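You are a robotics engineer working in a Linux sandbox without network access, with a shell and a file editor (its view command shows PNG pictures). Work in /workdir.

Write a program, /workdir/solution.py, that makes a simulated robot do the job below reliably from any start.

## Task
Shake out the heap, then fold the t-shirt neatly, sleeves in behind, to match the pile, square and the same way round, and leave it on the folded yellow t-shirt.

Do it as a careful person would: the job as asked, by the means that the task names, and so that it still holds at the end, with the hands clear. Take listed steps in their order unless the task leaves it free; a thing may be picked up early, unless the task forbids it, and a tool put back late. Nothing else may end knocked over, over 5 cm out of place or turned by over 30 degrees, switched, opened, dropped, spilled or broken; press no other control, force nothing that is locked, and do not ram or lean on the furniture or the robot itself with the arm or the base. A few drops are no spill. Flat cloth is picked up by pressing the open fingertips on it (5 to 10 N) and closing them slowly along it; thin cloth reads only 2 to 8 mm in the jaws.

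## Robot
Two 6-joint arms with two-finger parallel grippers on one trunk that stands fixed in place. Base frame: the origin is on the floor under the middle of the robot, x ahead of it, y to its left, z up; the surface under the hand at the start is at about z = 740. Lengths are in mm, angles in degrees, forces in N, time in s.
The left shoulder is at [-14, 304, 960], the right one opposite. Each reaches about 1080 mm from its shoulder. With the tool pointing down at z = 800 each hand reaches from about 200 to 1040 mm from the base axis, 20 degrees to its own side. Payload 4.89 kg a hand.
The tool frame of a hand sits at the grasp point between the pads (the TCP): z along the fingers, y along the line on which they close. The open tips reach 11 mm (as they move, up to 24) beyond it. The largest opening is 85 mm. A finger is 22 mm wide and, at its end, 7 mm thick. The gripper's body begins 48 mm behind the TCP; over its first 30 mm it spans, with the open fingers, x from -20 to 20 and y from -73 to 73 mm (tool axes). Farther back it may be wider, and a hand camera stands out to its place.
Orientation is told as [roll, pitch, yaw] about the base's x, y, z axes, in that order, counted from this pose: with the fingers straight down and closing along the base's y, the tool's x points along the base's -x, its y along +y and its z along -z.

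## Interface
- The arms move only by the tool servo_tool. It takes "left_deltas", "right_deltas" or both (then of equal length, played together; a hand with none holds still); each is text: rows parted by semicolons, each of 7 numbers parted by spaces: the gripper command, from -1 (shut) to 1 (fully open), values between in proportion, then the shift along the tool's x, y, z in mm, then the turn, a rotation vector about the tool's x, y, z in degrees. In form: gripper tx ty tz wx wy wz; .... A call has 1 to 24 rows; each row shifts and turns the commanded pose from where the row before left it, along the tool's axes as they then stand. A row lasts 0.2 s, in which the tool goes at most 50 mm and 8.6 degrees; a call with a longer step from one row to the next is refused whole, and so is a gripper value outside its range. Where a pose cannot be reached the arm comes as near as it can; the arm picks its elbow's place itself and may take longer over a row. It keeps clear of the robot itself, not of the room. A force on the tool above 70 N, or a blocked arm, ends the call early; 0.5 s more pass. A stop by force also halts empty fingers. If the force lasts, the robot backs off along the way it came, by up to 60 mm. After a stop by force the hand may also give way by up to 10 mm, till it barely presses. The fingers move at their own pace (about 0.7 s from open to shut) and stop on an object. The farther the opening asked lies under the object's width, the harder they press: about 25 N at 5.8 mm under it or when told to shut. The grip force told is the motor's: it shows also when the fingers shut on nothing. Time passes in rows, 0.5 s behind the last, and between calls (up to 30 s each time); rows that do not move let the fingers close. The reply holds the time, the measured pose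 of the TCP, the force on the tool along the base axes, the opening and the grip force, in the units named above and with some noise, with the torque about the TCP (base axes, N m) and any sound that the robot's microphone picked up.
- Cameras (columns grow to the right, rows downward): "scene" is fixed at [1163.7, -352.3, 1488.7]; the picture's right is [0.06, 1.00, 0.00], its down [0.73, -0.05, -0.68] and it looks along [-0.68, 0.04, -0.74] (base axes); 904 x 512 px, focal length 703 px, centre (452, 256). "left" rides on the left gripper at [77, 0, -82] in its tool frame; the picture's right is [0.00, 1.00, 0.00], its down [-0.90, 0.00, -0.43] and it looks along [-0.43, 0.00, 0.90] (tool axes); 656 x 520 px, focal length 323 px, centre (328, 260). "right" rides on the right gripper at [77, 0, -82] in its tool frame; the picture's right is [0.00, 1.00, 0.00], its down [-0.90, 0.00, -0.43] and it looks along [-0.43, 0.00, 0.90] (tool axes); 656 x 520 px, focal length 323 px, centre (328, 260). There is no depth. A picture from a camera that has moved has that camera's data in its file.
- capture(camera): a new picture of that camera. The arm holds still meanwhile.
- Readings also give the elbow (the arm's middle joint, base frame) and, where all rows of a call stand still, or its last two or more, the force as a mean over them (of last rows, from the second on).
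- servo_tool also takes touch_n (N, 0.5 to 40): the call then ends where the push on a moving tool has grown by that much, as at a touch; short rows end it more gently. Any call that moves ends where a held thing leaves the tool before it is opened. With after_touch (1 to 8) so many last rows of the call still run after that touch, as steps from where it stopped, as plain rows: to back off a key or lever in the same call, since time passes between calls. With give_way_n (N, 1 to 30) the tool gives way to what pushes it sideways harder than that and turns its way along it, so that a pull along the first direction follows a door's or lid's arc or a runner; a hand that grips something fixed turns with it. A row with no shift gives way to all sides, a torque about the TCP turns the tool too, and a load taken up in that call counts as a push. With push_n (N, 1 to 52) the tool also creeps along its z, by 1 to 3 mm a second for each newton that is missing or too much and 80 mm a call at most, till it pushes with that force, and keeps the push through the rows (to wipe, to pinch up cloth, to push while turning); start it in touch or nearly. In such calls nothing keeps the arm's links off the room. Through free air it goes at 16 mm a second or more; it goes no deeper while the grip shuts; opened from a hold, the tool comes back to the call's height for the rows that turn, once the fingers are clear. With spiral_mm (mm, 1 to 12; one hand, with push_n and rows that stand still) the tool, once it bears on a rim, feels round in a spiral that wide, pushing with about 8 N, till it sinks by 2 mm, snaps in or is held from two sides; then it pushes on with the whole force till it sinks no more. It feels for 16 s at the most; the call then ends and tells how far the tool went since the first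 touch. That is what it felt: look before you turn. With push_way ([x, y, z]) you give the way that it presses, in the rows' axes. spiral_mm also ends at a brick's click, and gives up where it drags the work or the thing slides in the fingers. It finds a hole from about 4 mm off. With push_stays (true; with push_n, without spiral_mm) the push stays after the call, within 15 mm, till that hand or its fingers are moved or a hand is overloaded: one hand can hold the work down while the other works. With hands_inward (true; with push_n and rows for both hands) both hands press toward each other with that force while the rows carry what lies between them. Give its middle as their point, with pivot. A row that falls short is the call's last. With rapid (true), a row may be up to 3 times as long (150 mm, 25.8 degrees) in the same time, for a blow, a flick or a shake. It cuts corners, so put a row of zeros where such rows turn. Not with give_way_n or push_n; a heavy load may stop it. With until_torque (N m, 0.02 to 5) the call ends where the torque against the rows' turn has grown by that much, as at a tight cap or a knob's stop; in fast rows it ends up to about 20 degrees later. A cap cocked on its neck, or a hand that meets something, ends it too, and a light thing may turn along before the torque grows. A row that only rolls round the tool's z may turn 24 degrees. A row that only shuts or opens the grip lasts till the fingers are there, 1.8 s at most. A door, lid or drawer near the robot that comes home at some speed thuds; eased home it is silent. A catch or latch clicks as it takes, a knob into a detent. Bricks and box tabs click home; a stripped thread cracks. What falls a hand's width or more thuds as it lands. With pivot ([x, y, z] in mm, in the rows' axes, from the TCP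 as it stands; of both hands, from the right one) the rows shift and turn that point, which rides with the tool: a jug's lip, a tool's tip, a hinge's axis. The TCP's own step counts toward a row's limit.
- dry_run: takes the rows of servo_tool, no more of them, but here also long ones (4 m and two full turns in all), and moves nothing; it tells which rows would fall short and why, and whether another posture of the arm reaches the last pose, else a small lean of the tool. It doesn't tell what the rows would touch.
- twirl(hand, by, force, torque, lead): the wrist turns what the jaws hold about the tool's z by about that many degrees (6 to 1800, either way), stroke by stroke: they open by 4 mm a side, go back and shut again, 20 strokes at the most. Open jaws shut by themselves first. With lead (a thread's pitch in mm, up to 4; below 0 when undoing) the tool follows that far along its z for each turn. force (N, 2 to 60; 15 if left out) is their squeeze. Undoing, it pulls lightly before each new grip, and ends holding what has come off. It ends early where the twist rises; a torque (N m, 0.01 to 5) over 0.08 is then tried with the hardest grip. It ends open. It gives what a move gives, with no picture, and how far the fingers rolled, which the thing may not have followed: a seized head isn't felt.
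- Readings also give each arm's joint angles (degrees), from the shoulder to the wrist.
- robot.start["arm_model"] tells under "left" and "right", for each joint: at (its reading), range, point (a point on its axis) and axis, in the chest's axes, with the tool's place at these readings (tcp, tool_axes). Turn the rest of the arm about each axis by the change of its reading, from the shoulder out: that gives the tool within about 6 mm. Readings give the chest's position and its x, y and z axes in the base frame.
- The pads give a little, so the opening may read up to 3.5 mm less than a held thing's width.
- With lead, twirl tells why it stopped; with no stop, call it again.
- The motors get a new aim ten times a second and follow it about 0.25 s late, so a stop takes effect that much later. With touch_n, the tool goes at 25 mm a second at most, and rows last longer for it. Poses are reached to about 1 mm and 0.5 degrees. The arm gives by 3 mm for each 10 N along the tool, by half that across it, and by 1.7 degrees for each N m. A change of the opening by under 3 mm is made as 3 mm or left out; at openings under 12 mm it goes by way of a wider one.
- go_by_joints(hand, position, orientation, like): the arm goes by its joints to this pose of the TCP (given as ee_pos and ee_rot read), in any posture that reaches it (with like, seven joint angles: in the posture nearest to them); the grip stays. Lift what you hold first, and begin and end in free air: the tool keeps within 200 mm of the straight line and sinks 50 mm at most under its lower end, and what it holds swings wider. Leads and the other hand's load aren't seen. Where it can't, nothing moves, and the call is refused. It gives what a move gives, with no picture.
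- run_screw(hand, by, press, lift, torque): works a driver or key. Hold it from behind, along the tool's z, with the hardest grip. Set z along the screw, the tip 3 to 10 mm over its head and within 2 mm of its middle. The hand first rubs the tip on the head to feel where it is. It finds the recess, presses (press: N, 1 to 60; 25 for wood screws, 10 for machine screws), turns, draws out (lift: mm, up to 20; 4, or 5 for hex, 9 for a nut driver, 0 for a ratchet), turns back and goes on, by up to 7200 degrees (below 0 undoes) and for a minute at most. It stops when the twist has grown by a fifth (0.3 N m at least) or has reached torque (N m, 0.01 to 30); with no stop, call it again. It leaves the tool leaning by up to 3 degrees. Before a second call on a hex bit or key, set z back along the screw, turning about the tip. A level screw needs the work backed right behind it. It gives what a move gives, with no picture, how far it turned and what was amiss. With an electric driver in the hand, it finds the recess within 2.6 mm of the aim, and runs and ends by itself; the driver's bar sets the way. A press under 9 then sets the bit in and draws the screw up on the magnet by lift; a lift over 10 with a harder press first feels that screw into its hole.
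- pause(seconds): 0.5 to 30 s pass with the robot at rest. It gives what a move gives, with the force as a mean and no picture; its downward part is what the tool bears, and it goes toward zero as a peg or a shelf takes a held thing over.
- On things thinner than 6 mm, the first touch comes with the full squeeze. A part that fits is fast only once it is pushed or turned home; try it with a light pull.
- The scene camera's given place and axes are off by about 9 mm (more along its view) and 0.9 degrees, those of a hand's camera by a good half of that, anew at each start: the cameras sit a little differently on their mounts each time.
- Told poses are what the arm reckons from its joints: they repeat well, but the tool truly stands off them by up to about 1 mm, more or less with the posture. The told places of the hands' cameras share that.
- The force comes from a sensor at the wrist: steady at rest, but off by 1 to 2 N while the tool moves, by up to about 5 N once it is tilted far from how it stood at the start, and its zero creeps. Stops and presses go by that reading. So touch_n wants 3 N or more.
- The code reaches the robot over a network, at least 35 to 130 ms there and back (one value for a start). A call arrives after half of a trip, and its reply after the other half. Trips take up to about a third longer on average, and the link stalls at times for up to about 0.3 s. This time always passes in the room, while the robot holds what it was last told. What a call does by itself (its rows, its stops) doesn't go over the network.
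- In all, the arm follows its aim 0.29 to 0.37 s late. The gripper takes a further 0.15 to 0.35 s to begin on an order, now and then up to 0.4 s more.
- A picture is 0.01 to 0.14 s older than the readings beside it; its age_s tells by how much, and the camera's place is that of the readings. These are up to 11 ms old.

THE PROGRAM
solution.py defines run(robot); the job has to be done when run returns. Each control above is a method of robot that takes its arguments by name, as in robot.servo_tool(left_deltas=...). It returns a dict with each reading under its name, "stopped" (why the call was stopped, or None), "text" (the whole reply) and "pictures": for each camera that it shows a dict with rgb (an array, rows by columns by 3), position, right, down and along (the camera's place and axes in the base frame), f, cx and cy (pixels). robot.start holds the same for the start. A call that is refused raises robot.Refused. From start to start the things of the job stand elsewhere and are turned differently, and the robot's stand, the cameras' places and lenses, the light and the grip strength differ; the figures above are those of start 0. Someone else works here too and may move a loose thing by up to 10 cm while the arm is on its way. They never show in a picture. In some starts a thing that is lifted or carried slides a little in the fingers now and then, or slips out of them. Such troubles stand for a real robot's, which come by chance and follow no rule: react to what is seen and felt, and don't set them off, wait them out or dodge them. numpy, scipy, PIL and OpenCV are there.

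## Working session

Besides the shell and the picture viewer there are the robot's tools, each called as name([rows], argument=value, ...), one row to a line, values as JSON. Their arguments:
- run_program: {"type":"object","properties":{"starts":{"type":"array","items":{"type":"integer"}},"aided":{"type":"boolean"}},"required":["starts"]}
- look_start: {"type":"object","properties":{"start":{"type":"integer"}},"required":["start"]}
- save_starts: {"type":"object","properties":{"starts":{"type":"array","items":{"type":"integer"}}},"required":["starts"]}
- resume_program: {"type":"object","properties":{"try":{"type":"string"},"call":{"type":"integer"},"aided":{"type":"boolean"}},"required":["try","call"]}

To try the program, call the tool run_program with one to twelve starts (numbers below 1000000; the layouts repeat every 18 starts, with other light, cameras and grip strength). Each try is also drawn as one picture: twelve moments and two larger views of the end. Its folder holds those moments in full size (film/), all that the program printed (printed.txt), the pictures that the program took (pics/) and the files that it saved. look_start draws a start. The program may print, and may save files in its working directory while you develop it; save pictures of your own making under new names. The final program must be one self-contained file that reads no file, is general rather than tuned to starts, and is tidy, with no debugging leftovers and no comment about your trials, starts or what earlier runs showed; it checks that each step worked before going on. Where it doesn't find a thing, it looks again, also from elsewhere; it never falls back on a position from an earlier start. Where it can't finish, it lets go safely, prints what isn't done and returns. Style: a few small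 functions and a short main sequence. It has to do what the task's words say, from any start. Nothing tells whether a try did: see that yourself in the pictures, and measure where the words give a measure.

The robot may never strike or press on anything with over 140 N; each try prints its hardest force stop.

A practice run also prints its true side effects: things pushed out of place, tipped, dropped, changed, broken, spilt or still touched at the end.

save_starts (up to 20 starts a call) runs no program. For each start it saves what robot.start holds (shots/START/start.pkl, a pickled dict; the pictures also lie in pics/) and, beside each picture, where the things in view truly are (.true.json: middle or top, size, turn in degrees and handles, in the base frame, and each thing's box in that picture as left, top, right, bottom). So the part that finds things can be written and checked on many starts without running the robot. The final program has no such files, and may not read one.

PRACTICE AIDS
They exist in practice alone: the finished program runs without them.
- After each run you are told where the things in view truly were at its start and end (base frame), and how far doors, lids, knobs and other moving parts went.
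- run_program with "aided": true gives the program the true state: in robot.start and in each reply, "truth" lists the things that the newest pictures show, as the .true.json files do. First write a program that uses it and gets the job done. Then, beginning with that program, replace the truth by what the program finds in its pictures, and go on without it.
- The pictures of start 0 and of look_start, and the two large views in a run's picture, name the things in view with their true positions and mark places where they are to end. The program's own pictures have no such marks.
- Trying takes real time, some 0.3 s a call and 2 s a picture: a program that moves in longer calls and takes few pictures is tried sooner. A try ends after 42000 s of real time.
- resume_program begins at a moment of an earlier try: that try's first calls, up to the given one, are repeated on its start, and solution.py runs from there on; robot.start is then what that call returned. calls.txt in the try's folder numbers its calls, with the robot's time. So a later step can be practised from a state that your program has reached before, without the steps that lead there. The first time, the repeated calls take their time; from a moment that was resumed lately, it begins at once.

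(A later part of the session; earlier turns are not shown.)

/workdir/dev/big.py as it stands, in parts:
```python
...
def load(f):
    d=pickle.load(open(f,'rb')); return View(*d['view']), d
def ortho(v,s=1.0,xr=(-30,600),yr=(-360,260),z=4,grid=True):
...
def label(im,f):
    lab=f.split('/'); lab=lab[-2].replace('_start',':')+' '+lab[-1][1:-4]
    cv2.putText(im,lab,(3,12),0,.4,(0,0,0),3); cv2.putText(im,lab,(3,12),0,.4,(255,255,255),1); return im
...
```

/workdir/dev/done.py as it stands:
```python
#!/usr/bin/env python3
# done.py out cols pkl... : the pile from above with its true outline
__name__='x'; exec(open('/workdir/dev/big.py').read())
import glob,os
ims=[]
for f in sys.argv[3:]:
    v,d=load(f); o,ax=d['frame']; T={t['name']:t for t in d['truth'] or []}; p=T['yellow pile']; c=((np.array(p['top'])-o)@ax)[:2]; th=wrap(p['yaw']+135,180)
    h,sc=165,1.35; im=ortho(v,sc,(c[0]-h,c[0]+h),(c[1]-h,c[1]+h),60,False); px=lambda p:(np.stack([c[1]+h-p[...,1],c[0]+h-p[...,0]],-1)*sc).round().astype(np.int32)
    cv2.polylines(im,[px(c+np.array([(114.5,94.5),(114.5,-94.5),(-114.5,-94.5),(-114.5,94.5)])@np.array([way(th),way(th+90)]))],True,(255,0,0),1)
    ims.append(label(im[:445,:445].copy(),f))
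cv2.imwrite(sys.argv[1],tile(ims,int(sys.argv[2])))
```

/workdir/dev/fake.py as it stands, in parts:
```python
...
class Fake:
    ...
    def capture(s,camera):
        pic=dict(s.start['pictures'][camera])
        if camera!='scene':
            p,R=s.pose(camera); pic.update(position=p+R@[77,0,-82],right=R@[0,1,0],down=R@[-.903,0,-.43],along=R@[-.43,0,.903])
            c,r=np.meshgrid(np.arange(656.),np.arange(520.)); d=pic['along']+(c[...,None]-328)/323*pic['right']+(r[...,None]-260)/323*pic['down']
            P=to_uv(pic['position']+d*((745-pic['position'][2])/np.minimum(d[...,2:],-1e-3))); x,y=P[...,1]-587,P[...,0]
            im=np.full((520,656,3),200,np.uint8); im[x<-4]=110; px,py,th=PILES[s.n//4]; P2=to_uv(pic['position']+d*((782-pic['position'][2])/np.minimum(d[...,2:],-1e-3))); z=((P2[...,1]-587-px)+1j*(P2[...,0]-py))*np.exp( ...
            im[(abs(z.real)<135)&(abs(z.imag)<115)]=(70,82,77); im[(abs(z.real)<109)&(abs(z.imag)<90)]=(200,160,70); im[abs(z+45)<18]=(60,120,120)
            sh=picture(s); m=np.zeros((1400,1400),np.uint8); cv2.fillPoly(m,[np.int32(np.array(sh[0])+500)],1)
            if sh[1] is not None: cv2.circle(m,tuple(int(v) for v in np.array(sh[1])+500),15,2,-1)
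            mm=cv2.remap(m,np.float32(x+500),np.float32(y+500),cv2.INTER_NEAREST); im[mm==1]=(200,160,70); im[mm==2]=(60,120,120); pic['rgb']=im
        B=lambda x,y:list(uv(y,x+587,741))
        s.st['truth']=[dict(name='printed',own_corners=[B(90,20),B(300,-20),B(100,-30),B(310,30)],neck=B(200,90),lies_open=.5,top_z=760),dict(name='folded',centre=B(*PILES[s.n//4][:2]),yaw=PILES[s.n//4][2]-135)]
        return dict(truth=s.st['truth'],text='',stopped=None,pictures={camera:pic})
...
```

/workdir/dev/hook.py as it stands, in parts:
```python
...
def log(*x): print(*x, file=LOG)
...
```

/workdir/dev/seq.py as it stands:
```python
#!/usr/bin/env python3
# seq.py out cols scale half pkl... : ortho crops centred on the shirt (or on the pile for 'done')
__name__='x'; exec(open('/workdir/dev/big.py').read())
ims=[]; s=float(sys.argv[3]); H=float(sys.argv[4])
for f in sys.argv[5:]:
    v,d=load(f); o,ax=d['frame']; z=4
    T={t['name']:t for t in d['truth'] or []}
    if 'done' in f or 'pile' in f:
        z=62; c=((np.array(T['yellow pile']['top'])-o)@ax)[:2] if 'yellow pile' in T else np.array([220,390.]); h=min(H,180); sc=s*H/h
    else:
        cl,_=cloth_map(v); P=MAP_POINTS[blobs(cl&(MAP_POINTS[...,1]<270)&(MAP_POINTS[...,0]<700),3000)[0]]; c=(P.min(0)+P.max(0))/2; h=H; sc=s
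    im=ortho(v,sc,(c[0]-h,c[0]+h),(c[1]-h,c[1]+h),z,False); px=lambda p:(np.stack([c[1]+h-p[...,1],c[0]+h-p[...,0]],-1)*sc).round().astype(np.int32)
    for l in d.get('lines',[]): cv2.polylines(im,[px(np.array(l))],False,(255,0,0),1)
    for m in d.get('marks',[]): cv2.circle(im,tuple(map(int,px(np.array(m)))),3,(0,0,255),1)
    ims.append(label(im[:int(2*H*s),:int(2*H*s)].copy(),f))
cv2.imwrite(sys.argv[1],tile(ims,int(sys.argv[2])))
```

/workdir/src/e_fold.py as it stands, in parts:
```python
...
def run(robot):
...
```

```bash
cd /workdir; cat > dev/sum.sh <<'E'
#!/bin/bash
for d in runs/$1_start*; do echo "== $d"; grep "TROUBLE\|^   #" $d/log.txt | grep -v "rows [12] took\|lie square" | cut -c1-260; grep "STACK" $d/log.txt | tail -3 | sed "s/, '.*'\]//"; grep -A2 "^landed\|^done" $d/log.txt | grep ONPILE; grep "^above\|^put" $d/log.txt | head -2 | sed 's/wall=[0-9]* //'; done
E
chmod +x dev/sum.sh; dev/sum.sh 019; python3 dev/done.py dev/v.png 4 runs/019_*/k*lies-neatly.pkl; python3 dev/seq.py dev/v2.png 6 0.55 235 $(for d in runs/019_*; do ls $d/k*fold-in-half.pkl $d/k*see-packet.pkl 2>/dev/null; done)
```

```text
== runs/019_start18
   #233 DRY left hand would fall short: row 2 (row 2: the arm would meet the other arm; short by 22.0 mm and 11.0 degrees; another posture of the arm reaches the last pose)
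   #234 DRY right hand would fall short: row 2, 3 (row 2: the arm would meet the other arm; short by 22.0 mm and 5.0 degrees; no clear posture reaches the last pose from here; it does with the tool turned by [-1.0, 14.0, -5.0] degrees about the base axes)
STACK ['see_pile' [180.9 361. ] 8.1 [178.2 218.6] out 2 print 880.0 [ -0.6 -47.3]
STACK ['see_packet' [164.6 -11.9] -92.5 [193.5 209. ] out 7 print 1560.0 [  8.4 -52.2]
STACK ['see_pile' [184.6 355.5] 11.8 [230.5 217.6] out 16 print 1196.0 [ -6.1 -58.4]
      ONPILE hem [[126, 30, -13], [92, -112, -24]] slv [[96, -72, 8], [35, -6, 7]] neck [125, 11, -5] corners [[-4, 99, 36], [-1, -124, 8], [123, -123, -27], [143, 52, 9]] thick 64.0
      ONPILE hem [[101, 30, 1], [73, -118, -13]] slv [[66, -69, 11], [-9, 2, 5]] neck [94, 19, 15] corners [[-106, 86, 13], [-92, -108, 12], [84, -135, 8], [48, 112, -7]] thick 36.0
above          #230 t=442.3 | l [210. 283. 290.] F[-0.9  2.6 -1.2] w4.3 | r [204. 447. 307.] F[ 0.9 -1.8 -1.4] w4.9
put            #236 t=447.5 | l [100. 251.  90.] F[-0.8  1.1 -1.9] w4.0 | r [ 81. 435.  92.] F[ 0.5 -0.9  0.4] w4.9
== runs/019_start20
   #193 DRY left hand would fall short: row 2 (row 2: the arm would meet the other arm; short by 15.0 mm and 10.0 degrees; another posture of the arm reaches the last pose)
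   #194 DRY right hand would fall short: row 2, 3 (row 2: the arm would meet the other arm; short by 4.0 mm and 1.0 degrees; no clear posture reaches the last pose from here; it does with the tool turned by [-10.0, 9.0, -7.0] degrees about the base axes)
STACK ['see_pile' [230.5 385.5] 4.1 [180.8 223.1] out 2 print 1056.0 [ -0.  -48.1]
STACK ['see_packet' [159.4   3.8] -96.3 [206.3 219.5] out 8 print 1572.0 [ -6.8 -59. ]
STACK ['see_pile' [227.9 377.3] 5.9 [233.9 224.9] out 4 print 1588.0 [-14.2 -58. ]
      ONPILE hem [[86, 40, 4], [74, -102, -3]] slv [[45, -85, 13], [-40, 42, 11]] neck [82, 12, 5] corners [[-119, 88, 23], [-104, -97, 21], [61, -120, 3], [70, 101, 22]] thick 38.0
above          #190 t=367.7 | l [218. 293. 291.] F[ 1.6 -1.1  0.5] w3.5 | r [221. 473. 308.] F[-0.7 -1.6 -1.6] w5.1
put            #196 t=372.6 | l [138. 274.  91.] F[ 2.2 -1.2  0.1] w3.2 | r [131. 472.  92.] F[-0.4 -0.6 -0.1] w5.1
== runs/019_start21
   #155 DRY right hand would fall short: row 2, 3 (row 2: the arm would meet the other arm; short by 8.0 mm and 3.0 degrees; no clear posture reaches the last pose from here; it does with the tool turned by [-7.0, 10.0, -9.0] degrees about the base axes)
STACK ['see_pile' [204.1 377.3] -11.3 [179.8 220. ] out 3 print 904.0 [  0.2 -45.2]
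STACK ['see_packet' [151.6  -6.1] -82.1 [185.9 213.9] out 5 print 1680.0 [ -7.5 -48.7]
STACK ['see_pile' [202.6 373.2] -11.3 [223.8 214.9] out 9 print 1460.0 [-18.6 -53.4]
      ONPILE hem [[89, 35, 9], [87, -109, -23]] slv [[35, -66, 16], [-14, 45, 10]] neck [87, 8, 5] corners [[-95, -95, 11], [91, -114, -13], [74, 99, 1], [-112, 73, 19]] thick 38.0
above          #152 t=280.2 | l [206. 290. 290.] F[-0.   4.  -2.3] w4.3 | r [256. 441. 309.] F[-0.5  0.6  0.3] w6.0
put            #157 t=285.0 | l [ 91. 307.  89.] F[-0.1  1.8 -0.9] w4.3 | r [127. 474.  90.] F[-2.4  1.4  1.8] w6.0
== runs/019_start22
TROUBLE Missed the fingers closed on nothing ['pinch', 'fold_in_half', 'until_gripped', 'fold']
   #171 DRY right hand would fall short: row 2, 3 (row 2: the arm would meet the other arm; short by 22.0 mm and 8.0 degrees; no clear posture reaches the last pose from here; it does with the tool turned by [2.0, 13.0, -7.0] degrees about the base axes)
STACK ['see_pile' [213.3 366. ] -2.2 [207.7 227. ] out 7 print 996.0 [ 10.3 -47.7]
STACK ['see_packet' [155.8 -16.1] -91.7 [198.  210.8] out 9 print 1336.0 [  1.6 -57.4]
STACK ['see_pile' [213. 358.] -0.0 [220. 222.] out 20 print 1380.0 [ -8.1 -60.4]
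      ONPILE hem [[48, 72, 13], [90, -64, 8]] slv [[64, -53, 9], [-5, 56, 17]] neck [98, 29, 1] corners [[-23, -92, 11], [110, -95, -4], [84, 107, 10], [-19, 110, 34]] thick 68.0
      ONPILE hem [[32, 72, 21], [82, -65, 15]] slv [[58, -51, 11], [-32, 56, 22]] neck [75, 34, 6] corners [[-115, 91, 25], [-92, -91, 15], [79, -113, 29], [37, 121, -10]] thick 43.0
above          #168 t=298.5 | l [219. 276. 289.] F[4.1 2.1 3. ] w4.9 | r [245. 449. 308.] F[-0.7 -1.3 -0.4] w6.4
put            #173 t=303.2 | l [114. 268.  89.] F[2.6 2.6 2.3] w4.3 | r [124. 460.  90.] F[ 1.1 -0.6  1.3] w6.4
== runs/019_start24
STACK ['see_pile' [234.5 408. ] -23.6 [183.3 223.2] out 3 print 968.0 [  0.  -48.3]
STACK ['see_packet' [162.8  20.2] -99.2 [191.7 206.7] out 9 print 1184.0 [  5.6 -56.1]
STACK ['see_pile' [241.8 409.1] -20.6 [239.2 230.1] out 9 print 1124.0 [  7.6 -59.7]
      ONPILE hem [[47, 91, -3], [103, -51, 7]] slv [[-35, -68, 8], [41, 110, -34]] neck [88, -14, 12] corners [[-101, -103, 16], [103, -118, -5], [88, 99, -10], [-90, 99, 7]] thick 38.0
above          #184 t=351.5 | l [212. 308. 294.] F[-0.4  0.4  1.1] w5.9 | r [300. 466. 308.] F[-0.5 -2.8 -0.8] w3.1
put            #188 t=357.1 | l [108. 353.  90.] F[-0.3  1.1  1.5] w5.6 | r [181. 525.  88.] F[ 0.4 -2.5 -0.4] w3.1
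== runs/019_start26
TROUBLE Missed the fingers closed on nothing ['pinch', 'fold_over', 'fold_flap', 'until_gripped']
TROUBLE Missed the fingers closed on nothing ['pinch', 'fold_over', 'fold_flap', 'until_gripped']
TROUBLE Missed the fingers closed on nothing ['pinch', 'fold_over', 'fold_flap', 'until_gripped']
TROUBLE Trouble the fingers got no hold of the cloth ['until_gripped', 'fold', 'attempt', 'keep_trying']
STACK ['see_pile' [186.6 389. ] -5.9 [183.9 226. ] out 2 print 1036.0 [ -1.1 -48.8]
STACK ['see_pile' [186.8 388.8] -5.7 [183.9 225.9] out 2 print 1064.0 [ -1.  -49.8]
== runs/019_start27
   #193 DRY right hand would fall short: row 2, 3 (row 2: the arm would meet the other arm; short by 5.0 mm and 1.0 degrees; no clear posture reaches the last pose from here; it does with the tool turned by [-8.0, 9.0, -9.0] degrees about the base axes)
STACK ['see_pile' [183.1 402.1] -3.3 [182.3 224.8] out 2 print 1004.0 [ -1.7 -49.2]
STACK ['see_packet' [159.5   1. ] -90.0 [205. 222.] out 20 print 1624.0 [ -2.  -51.4]
STACK ['see_pile' [178.  400.6] -5.9 [226.8 226.2] out 4 print 1640.0 [ -2.3 -58.9]
      ONPILE hem [[113, 20, 3], [114, -79, -15]] slv [[79, -58, 9], [46, 18, 13]] neck [121, 24, -25] corners [[-4, -111, 45], [120, -108, -24], [115, 95, -26], [-7, 112, 55]] thick 65.0
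      ONPILE hem [[59, 18, 15], [67, -90, 7]] slv [[24, -61, 10], [-14, 14, 8]] neck [76, 17, 4] corners [[-106, -111, 21], [75, -119, 3], [64, 91, -2], [-120, 100, 17]] thick 32.0
above          #190 t=355.0 | l [195. 300. 285.] F[-3.5  0.9 -0.8] w6.4 | r [222. 492. 305.] F[ 0.1 -0.1 -0.5] w7.1
put            #195 t=360.5 | l [ 76. 296.  87.] F[-2.1  0.4 -0.9] w6.4 | r [ 91. 508.  88.] F[ 0.7 -0.   1.9] w7.1
== runs/019_start28
   #191 DRY left hand would fall short: row 2 (row 2: the arm would meet the other arm; short by 30.0 mm and 18.0 degrees; another posture of the arm reaches the last pose)
   #192 DRY right hand would fall short: row 2, 3 (row 2: the arm would meet the other arm; short by 28.0 mm and 8.0 degrees; no clear posture reaches the last pose from here; it does with the tool turned by [-6.0, 28.0, -9.0] degrees about the base axes)
STACK ['see_pile' [202.  388.1] 14.0 [183.6 224.1] out 2 print 1124.0 [ -1.2 -48.6]
STACK ['see_packet' [139.   -9.3] -90.8 [193.7 222.5] out 5 print 1716.0 [ -5.3 -55.5]
STACK ['see_pile' [197.6 388. ] 13.5 [215.7 229.9] out 5 print 1536.0 [-15.5 -56.7]
      ONPILE hem [[96, 9, 7], [82, -86, 8]] slv [[33, -42, 5], [-11, 47, 7]] neck [103, 29, 2] corners [[-43, 77, 17], [-17, -106, 11], [106, -104, 10], [91, 91, -10]] thick 68.0
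      ONPILE hem [[78, 9, 10], [56, -84, 13]] slv [[12, -40, 4], [-26, 52, 9]] neck [82, 31, 16] corners [[-120, 86, 23], [-106, -92, 22], [74, -99, 35], [87, 84, 4]] thick 39.0
above          #188 t=356.1 | l [221. 308. 290.] F[ 1.1 -0.9  0.5] w4.5 | r [196. 470. 309.] F[ 0.1 -1.  -0.2] w6.7
put            #194 t=361.4 | l [127. 268.  90.] F[ 2.5  1.1 -0.3] w3.9 | r [ 90. 450.  92.] F[ 0.2 -0.9  1.1] w6.7
== runs/019_start31
STACK ['see_pile' [186.4 397.1] -7.9 [182.1 223.9] out 2 print 956.0 [ -1.6 -48.4]
STACK ['see_packet' [155.   0.] -90.0 [214. 228.] out 4 print 1600.0 [  8.9 -59.7]
STACK ['see_pile' [184.1 395.5] -14.3 [231.2 220.1] out 14 print 1244.0 [  8.8 -59. ]
      ONPILE hem [[98, 90, -24], [83, -102, 11]] slv [[67, -44, 4], [-10, 39, 4]] neck [74, 17, 5] corners [[-109, -109, 15], [76, -131, 13], [105, 90, -15], [-115, 99, 19]] thick 27.0
above          #230 t=431.0 | l [189. 298. 289.] F[-0.3  0.4 -1.8] w6.1 | r [236. 478. 309.] F[-0.3 -0.6 -0.2] w6.1
put            #234 t=435.3 | l [ 67. 307.  90.] F[ 1.1  1.  -1.3] w5.5 | r [ 93. 507.  88.] F[-0.9 -0.1  1.1] w6.1
== runs/019_start32
STACK ['see_pile' [213.5 412.3] -15.9 [186.5 229.7] out 2 print 1064.0 [ -0.6 -49.6]
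STACK ['see_packet' [148.5  12. ] -90.0 [207. 208.] out 6 print 1320.0 [ -6.9 -51.5]
STACK ['see_pile' [213.8 410.2] -12.7 [229.2 226.8] out 13 print 1288.0 [-24.9 -56.5]
      ONPILE hem [[102, 34, 1], [132, -80, -41]] slv [[83, -79, 14], [57, 37, 39]] neck [127, 21, -27] corners [[-6, -94, 49], [152, -92, -16], [110, 107, -20], [-6, 94, 30]] thick 62.0
      ONPILE hem [[73, 27, 30], [111, -96, 10]] slv [[23, -81, 9], [-8, 28, 23]] neck [85, 34, 36] corners [[-96, -94, 19], [107, -104, 4], [48, 108, -21], [-109, 83, 17]] thick 41.0
above          #204 t=385.9 | l [203. 315. 286.] F[1.4 0.7 0. ] w4.3 | r [272. 479. 305.] F[-0.4  0.4 -0.4] w5.2
put            #208 t=390.4 | l [ 95. 341.  86.] F[2.3 0.9 0. ] w4.0 | r [146. 526.  84.] F[ 0.3  1.  -1.6] w5.2
== runs/019_start34
STACK ['see_pile' [176.8 362.1] -12.0 [184.9 227.2] out 2 print 948.0 [ -1.  -48.7]
STACK ['see_packet' [159.7   5.5] -87.8 [188.  215.5] out 18 print 1496.0 [  0.3 -54. ]
STACK ['see_pile' [171.  358.5] -14.6 [222.8 225.2] out 7 print 1396.0 [  0.3 -58.9]
      ONPILE hem [[84, 33, 9], [89, -64, 9]] slv [[24, -54, 7], [-24, 36, 13]] neck [83, 8, 8] corners [[-98, -109, 16], [89, -113, -6], [72, 87, 12], [-111, 89, 18]] thick 34.0
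above          #158 t=279.1 | l [174. 265. 286.] F[-1.1  0.9 -0.6] w7.1 | r [229. 440. 306.] F[-0.6 -0.7  0.1] w6.5
put            #162 t=284.6 | l [ 59. 281.  86.] F[-1.   1.1  0.4] w6.8 | r [ 99. 473.  85.] F[-1.3 -1.8  2.1] w6.1
== runs/019_start35
   #219 DRY right hand would fall short: row 2, 3 (row 2: the arm would meet the other arm; short by 6.0 mm and 3.0 degrees; no clear posture reaches the last pose from here; it does with the tool turned by [12.0, 9.0, 0.0] degrees about the base axes)
STACK ['see_pile' [244.7 395.1] -9.5 [183.8 225.2] out 2 print 1104.0 [ -0.5 -49.9]
STACK ['see_packet' [162.9  -6.2] -91.1 [199.5 217.7] out 12 print 1644.0 [ -3.  -56.2]
STACK ['see_pile' [247.1 393.8] -10.0 [223.  229.4] out 7 print 1132.0 [ -1.  -61.8]
      ONPILE hem [[112, 51, 15], [107, -86, 3]] slv [[31, -68, 8], [-9, 85, 9]] neck [91, -1, 9] corners [[-24, -116, 2], [95, -116, -8], [107, 85, 6], [-50, 81, 12]] thick 64.0
      ONPILE hem [[105, 51, 19], [99, -85, 9]] slv [[17, -66, 9], [-24, 86, 8]] neck [73, 4, 8] corners [[-105, -103, 12], [88, -116, 1], [102, 82, 11], [-112, 85, 18]] thick 37.0
above          #216 t=414.9 | l [218. 301. 290.] F[1.3 1.7 0.7] w4.9 | r [266. 477. 309.] F[ 0.6 -2.5 -0.2] w5.2
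put            #221 t=420.4 | l [130. 309.  89.] F[ 0.9 -0.2  1.2] w4.3 | r [164. 502.  91.] F[ 1.1 -2.   0. ] w5.2
```

View /workdir/dev/v.png

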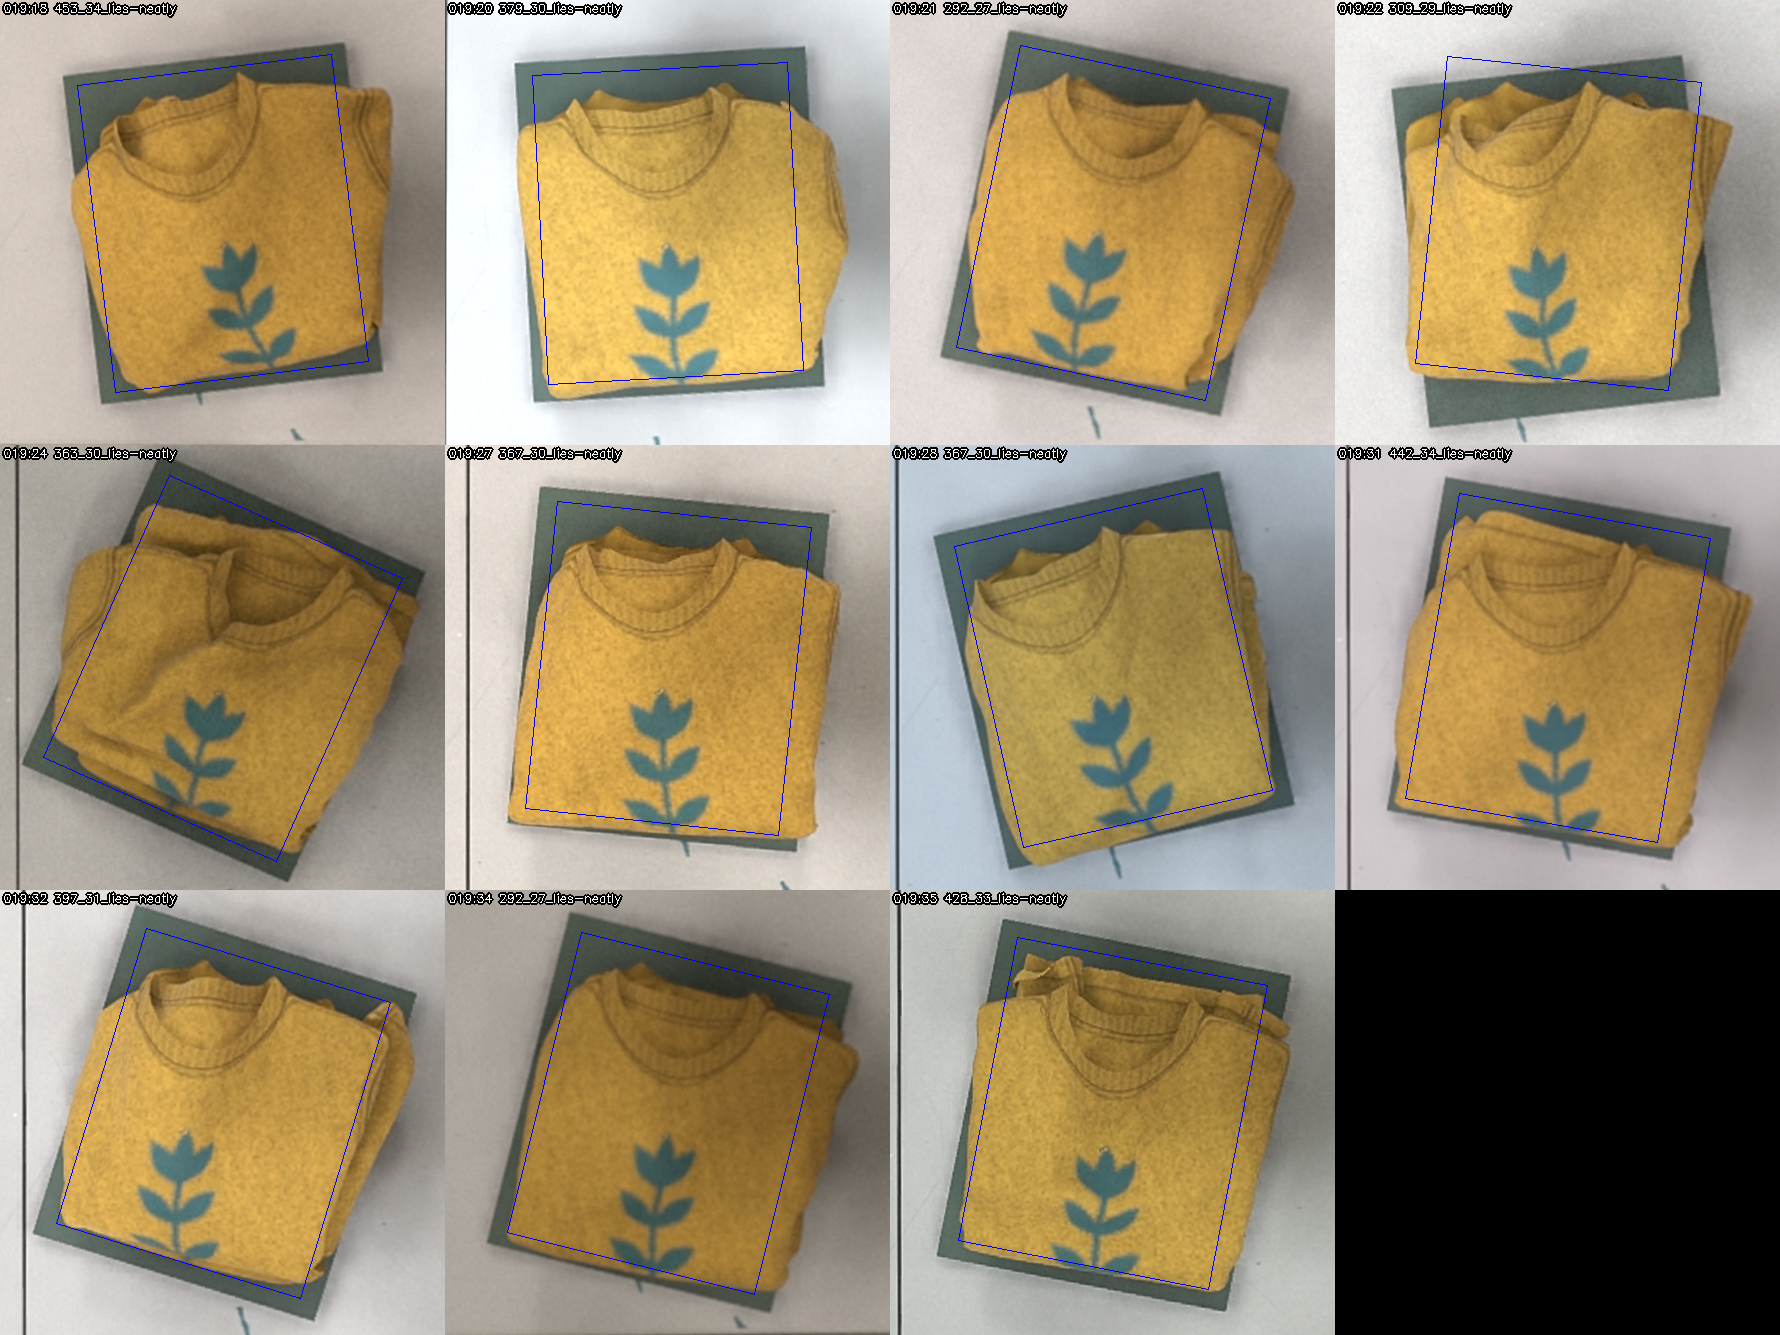

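View /workdir/dev/v2.png

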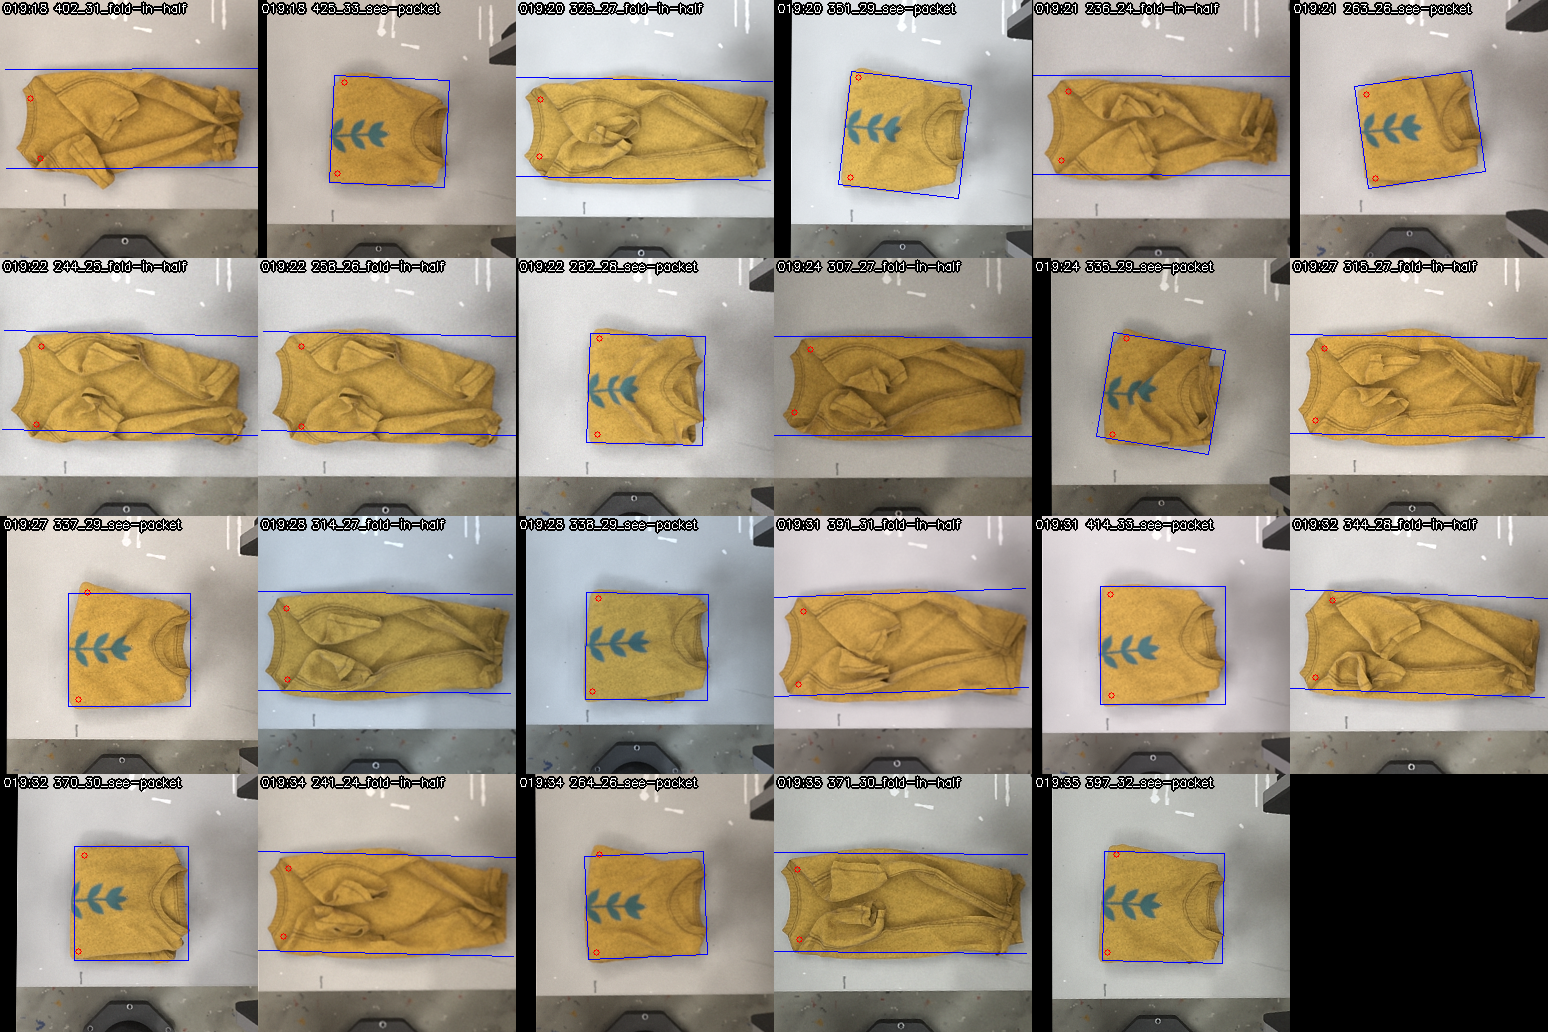

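```bash
cd /workdir && cat > dev/folds.py <<'E'
#!/usr/bin/env python3
# folds.py out scale run... : per run, the looks of the side folds that were followed by a pinch
import sys,glob; A=sys.argv[:]
__name__='x'; exec(open('/workdir/dev/big.py').read())
s=float(A[2]); rows=[]
for r in A[3:]:
    ims=[]
    for f in sorted(glob.glob(r+'/k*fold-flap.pkl')+glob.glob(r+'/k*slide*.pkl')+glob.glob(r+'/k*tuck*.pkl')):
        v,d=load(f)
        if not d['marks']: continue
        xr,yr=(-10,470),(-230,250); im=ortho(v,s,xr,yr,4,False); px=lambda p:(np.stack([yr[1]-p[...,1],xr[1]-p[...,0]],-1)*s).round().astype(np.int32)
        for l in d['lines']: cv2.polylines(im,[px(np.array(l))],False,(255,0,0),1)
        for m in d['marks']: cv2.circle(im,tuple(map(int,px(np.array(m)))),2,(0,0,255),-1)
        ims.append(label(im,f))
    rows+=[np.hstack(ims[k:k+8]) for k in range(0,len(ims),8)]
W=max(r.shape[1] for r in rows); cv2.imwrite(A[1],np.vstack([np.pad(r,((0,2),(0,W-r.shape[1]),(0,0))) for r in rows]))
E
python3 dev/folds.py dev/v.png 0.5 runs/019_start{18,20,21,26,27,28,31,34}; for s in 20 27 28; do grep ^pose runs/019_start$s/log.txt; echo; done; grep -v TRUE runs/019_start26/log.txt | tail -14 | cut -c1-200;  python3 - <<'E'
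import glob,pickle
for f in sorted(glob.glob('/workdir/runs/019_start22/k*.pkl')):
    d=pickle.load(open(f,'rb')); print(f[-26:],[(t['top'],t['yaw']) for t in d['truth'] if t['name']=='yellow pile'])
E
```

```text
pose [221.8  11.1  -1.3] widths [[-146.0, 155.0], [-153.0, 157.0], [-157.0, 158.0], [-235.0, 206.0], [-153.0, 148.0]]
pose [221.4  11.7  -1.3] widths [[-82.0, 155.0], [-93.0, 156.0], [-102.0, 158.0], [-189.0, 207.0], [-128.0, 148.0]]
pose [220.9   9.9  -1.3] widths [[-82.0, 155.0], [-96.0, 157.0], [-103.0, 158.0], [-104.0, 206.0], [-91.0, 149.0]]
pose [211.4   8.1  -1.3] widths [[-77.0, 161.0], [-94.0, 161.0], [-103.0, 161.0], [-101.0, 211.0], [-91.0, 153.0]]
pose [212.1   7.2  -1.3] widths [[-81.0, 66.0], [-92.0, 75.0], [-98.0, 101.0], [-99.0, 194.0], [-92.0, 116.0]]
pose [217.    3.8  -1.3] widths [[-85.0, 63.0], [-97.0, 77.0], [-102.0, 87.0], [-103.0, 82.0], [-92.0, 76.0]]
pose [217.4   3.7  -1.3] widths [[-84.0, 64.0], [-97.0, 76.0], [-103.0, 87.0], [-102.0, 82.0], [-90.0, 77.0]]
pose [156.2   0.7  -0.8] widths [[-82.0, 64.0], [-91.0, 79.0], [-98.0, 91.0], [-98.0, 88.0], [-92.0, 79.0]]

pose [233.5   2.3 352.9] widths [[-151.0, 158.0], [-156.0, 158.0], [-159.0, 162.0], [-212.0, 206.0], [-152.0, 137.0]]
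pose [231.1   0.3 352.9] widths [[-80.0, 156.0], [-87.0, 158.0], [-96.0, 161.0], [-197.0, 206.0], [-117.0, 139.0]]
pose [231.7   0.2 352.9] widths [[-82.0, 157.0], [-91.0, 159.0], [-100.0, 162.0], [-93.0, 205.0], [-88.0, 138.0]]
pose [223.   -1.4 352.9] widths [[-82.0, 162.0], [-91.0, 161.0], [-97.0, 163.0], [-96.0, 207.0], [-90.0, 139.0]]
pose [238.9 -18.3 352.9] widths [[-94.0, 53.0], [-103.0, 59.0], [-111.0, 113.0], [-110.0, 183.0], [-99.0, 100.0]]
pose [239.  -17.1 352.9] widths [[-96.0, 56.0], [-105.0, 65.0], [-113.0, 90.0], [-111.0, 83.0], [-97.0, 82.0]]
pose [239.6 -17.2 352.9] widths [[-95.0, 56.0], [-105.0, 65.0], [-112.0, 90.0], [-109.0, 84.0], [-96.0, 84.0]]
pose [158.2 -10.1 358.9] widths [[-94.0, 58.0], [-93.0, 67.0], [-105.0, 99.0], [-103.0, 91.0], [-95.0, 86.0]]

pose [215.9  -5.   -0.7] widths [[-156.0, 154.0], [-165.0, 158.0], [-166.0, 160.0], [-197.0, 199.0], [-144.0, 148.0]]
pose [213.8  -9.3  -0.7] widths [[-77.0, 145.0], [-87.0, 151.0], [-96.0, 155.0], [-184.0, 197.0], [-115.0, 142.0]]
pose [213.7 -10.3  -0.7] widths [[-79.0, 146.0], [-92.0, 152.0], [-101.0, 155.0], [-99.0, 197.0], [-91.0, 143.0]]
pose [213.4  -9.7  -0.7] widths [[-78.0, 146.0], [-91.0, 152.0], [-100.0, 155.0], [-98.0, 198.0], [-91.0, 142.0]]
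pose [216.5 -16.1  -0.7] widths [[-78.0, 70.0], [-90.0, 79.0], [-99.0, 114.0], [-101.0, 186.0], [-93.0, 115.0]]
pose [218.9 -17.2  -0.7] widths [[-81.0, 67.0], [-93.0, 75.0], [-103.0, 84.0], [-104.0, 88.0], [-96.0, 81.0]]
pose [218.9 -17.2  -0.7] widths [[-81.0, 68.0], [-94.0, 75.0], [-102.0, 85.0], [-104.0, 88.0], [-96.0, 81.0]]
pose [155.  -20.1  -0.7] widths [[-80.0, 64.0], [-85.0, 74.0], [-98.0, 86.0], [-104.0, 89.0], [-96.0, 81.0]]

look fold_flap #86 t=159.9 wall=1266 | l [-130.  200.  260.] F[ 0.3 -0.7  0.3] w85.1 | r [209. -48. 430.] F[ 0.3  0.8 -0.4] w84.7
pose [209.1  15.4  -1.2] widths [[-152.0, 156.0], [-159.0, 159.0], [-163.0, 160.0], [-207.0, 223.0], [-154.0, 144.0]]
TROUBLE Missed the fingers closed on nothing ['pinch', 'fold_over', 'fold_flap', 'until_gripped']
trouble        #91 t=167.6 wall=1314 | l [-130.  200.  259.] F[ 0.  -1.   0.3] w85.1 | r [  73. -173.  101.] F[-0.1 -0.5 -0.9] w50.0
look fold_flap #93 t=169.3 wall=1316 | l [-130.  200.  259.] F[ 0.1 -1.1  0.2] w85.1 | r [211. -47. 430.] F[ 0.5  0.8 -0.6] w84.7
pose [208.7  14.8  -1.2] widths [[-161.0, 152.0], [-165.0, 156.0], [-165.0, 158.0], [-207.0, 222.0], [-159.0, 142.0]]
TROUBLE Missed the fingers closed on nothing ['pinch', 'fold_over', 'fold_flap', 'until_gripped']
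trouble        #98 t=177.6 wall=1367 | l [-130.  200.  260.] F[ 0.4 -0.5  0.5] w85.1 | r [  67. -174.  100.] F[ 0.  -0.3 -1. ] w50.0
look fold_flap #100 t=179.3 wall=1368 | l [-130.  200.  260.] F[-0.4 -0.6  0.5] w85.1 | r [209. -46. 429.] F[ 0.1  0.6 -0.9] w84.7
pose [208.7  11.2  -1.2] widths [[-172.0, 140.0], [-175.0, 146.0], [-172.0, 150.0], [-208.0, 220.0], [-183.0, 129.0]]
TROUBLE Missed the fingers closed on nothing ['pinch', 'fold_over', 'fold_flap', 'until_gripped']
trouble        #105 t=187.4 wall=1420 | l [-130.  200.  260.] F[-0.4 -0.5  0.3] w85.1 | r [  63. -173.   99.] F[-0.1 -0.4 -0.8] w50.0
TROUBLE Trouble the fingers got no hold of the cloth ['until_gripped', 'fold', 'attempt', 'keep_trying']
trouble        #105 t=187.4 wall=1420 | l [-130.  200.  260.] F[-0.4 -0.5  0.3] w85.1 | r [  63. -173.   99.] F[-0.1 -0.4 -0.8] w50.0
t22/k001_01_find-table.pkl [([811.0, -295.0, 791.0], -128.0)]
t22/k001_02_find-table.pkl [([811.0, -295.0, 791.0], -128.0)]
22/k004_03_centre-lens.pkl [([811.0, -295.0, 791.0], -128.0)]
22/k008_04_centre-lens.pkl [([811.0, -295.0, 791.0], -128.0)]
t22/k008_05_find-table.pkl [([811.0, -295.0, 791.0], -128.0)]
rt22/k017_06_find-pile.pkl [([811.0, -295.0, 791.0], -128.0)]
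rt22/k018_07_find-pile.pkl [([811.0, -295.0, 791.0], -128.0)]
rt22/k027_08_find-pile.pkl [([811.0, -295.0, 791.0], -128.0)]
start22/k029_09_spread.pkl [([811.0, -295.0, 791.0], -128.0)]
start22/k048_10_spread.pkl [([811.0, -295.0, 791.0], -128.0)]
start22/k067_11_spread.pkl [([811.0, -295.0, 791.0], -128.0)]
start22/k097_12_spread.pkl [([811.0, -295.0, 791.0], -128.0)]
start22/k124_13_spread.pkl [([822.0, -305.0, 791.0], -141.0)]
art22/k137_14_take-two.pkl [([822.0, -305.0, 791.0], -141.0)]
start22/k168_15_spread.pkl [([822.0, -305.0, 791.0], -141.0)]
9_start22/k170_16_fold.pkl [([822.0, -305.0, 791.0], -141.0)]
rt22/k172_17_fold-flap.pkl [([822.0, -305.0, 791.0], -141.0)]
rt22/k185_18_fold-flap.pkl [([822.0, -305.0, 791.0], -141.0)]
rt22/k199_19_fold-flap.pkl [([822.0, -305.0, 791.0], -141.0)]
rt22/k200_20_fold-flap.pkl [([822.0, -305.0, 791.0], -141.0)]
rt22/k213_21_fold-flap.pkl [([822.0, -305.0, 791.0], -141.0)]
rt22/k225_22_fold-flap.pkl [([822.0, -305.0, 791.0], -141.0)]
2/k227_23_slide-nearer.pkl [([822.0, -305.0, 791.0], -141.0)]
2/k243_24_slide-nearer.pkl [([822.0, -305.0, 791.0], -141.0)]
2/k244_25_fold-in-half.pkl [([822.0, -305.0, 791.0], -141.0)]
2/k258_26_fold-in-half.pkl [([822.0, -305.0, 791.0], -141.0)]
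tart22/k280_27_attempt.pkl [([822.0, -305.0, 791.0], -141.0)]
t22/k282_28_see-packet.pkl [([822.0, -305.0, 791.0], -141.0)]
22/k309_29_lies-neatly.pkl [([822.0, -305.0, 791.0], -141.0)]
_start22/k311_30_-neat.pkl [([822.0, -305.0, 791.0], -141.0)]
_start22/k313_31_-neat.pkl [([822.0, -305.0, 791.0], -141.0)]
```

View /workdir/dev/v.png

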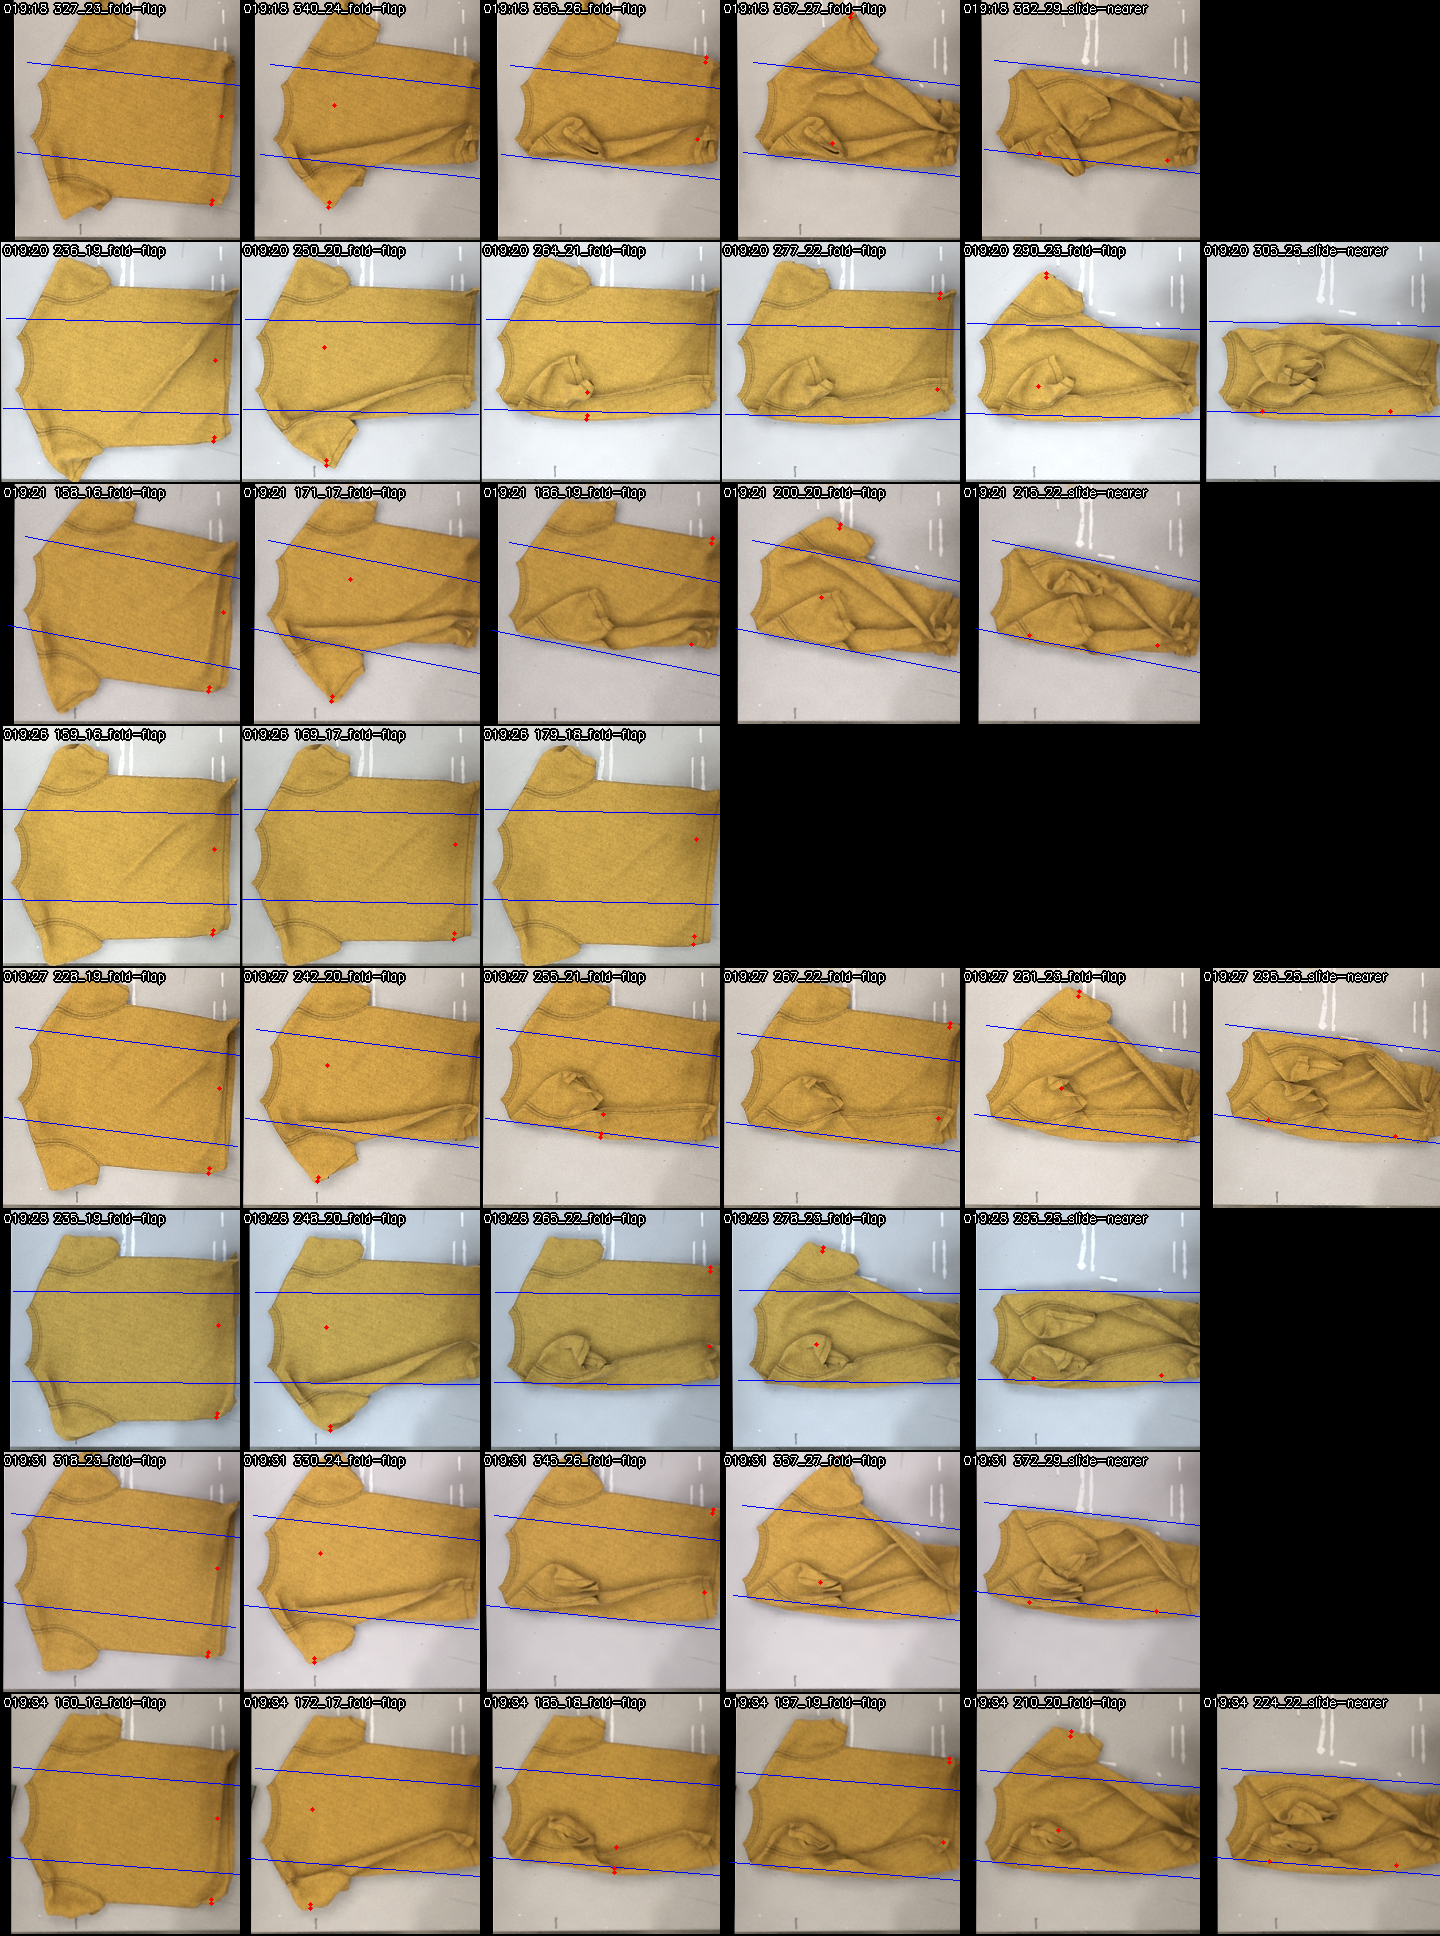

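```bash
cd /workdir && ls runs/019_start27 runs/019_start27/pics | tail -30 | tr '\n' ' '; cat > dev/sc2.py <<'E'
#!/usr/bin/env python3
# sc2.py out cols half run... : scene peeks cropped round the pile
import sys,glob,json,pickle,cv2,numpy as np
A=sys.argv; ims=[]
for r in A[4:]:
    j=json.load(open(sorted(glob.glob(r+'/pics/*scene*.json'))[0])); d=pickle.load(open(sorted(glob.glob(r+'/k*find-pile.pkl'))[-1],'rb')); o,ax=d['frame']
    c=np.mean(d['lines'][0][:4],0)
    for f in sorted(glob.glob(r+'/s[0-9]*.jpg')):
        if 'done' in f: continue
        P=o+ax@(np.r_[160,40,140] if 'lifted' in f else np.r_[c,170 if 'above' in f else 80]); v=P-np.array(j['position']); z=v@j['along']; px=j['cx']+j['f']*v@j['right']/z; py=j['cy']+j['f']*v@j['down']/z; h=float(A[3])*j['f']/z; k=200/h
        im=cv2.warpAffine(cv2.imread(f),np.array([[k,0,200-k*px],[0,k,200-k*py]]),(400,400),flags=cv2.INTER_CUBIC); cv2.putText(im,r[-2:]+f.split('/')[-1],(3,14),0,.5,(0,0,255),1); ims.append(im)
n=int(A[2])
while len(ims)%n: ims.append(ims[0]*0)
cv2.imwrite(A[1],np.vstack([np.hstack(ims[i:i+n]) for i in range(0,len(ims),n)]))
E
cat $(ls runs/019_start27/pics/*scene*.json | head -1) | head -30; python3 dev/sc2.py dev/v.png 4 190 runs/019_start{18,20,21,22,27,28,31,32}
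```

```text
164_right.json 164_right.png 173_right.json 173_right.png 182_right.json 182_right.png 191_right.json 191_right.png 193_right.json 193_right.png 203_right.json 203_right.png 205_right.json 205_right.png 216_right.json 216_right.png 218_right.json 218_right.png 226_scene.json 226_scene.png 228_scene.json 228_scene.png 235_right.json 235_right.png 236_scene.json 236_scene.png 238_right.json 238_right.png 240_right.json 240_right.png {"position": [769.7, 354.5, 1348.9], "right": [-0.9736, 0.2284, 0.0], "down": [0.1257, 0.5357, -0.835], "along": [-0.1907, -0.813, -0.5502], "f": 608.2, "cx": 452.0, "cy": 256.0, "age_s": 0.098}
```

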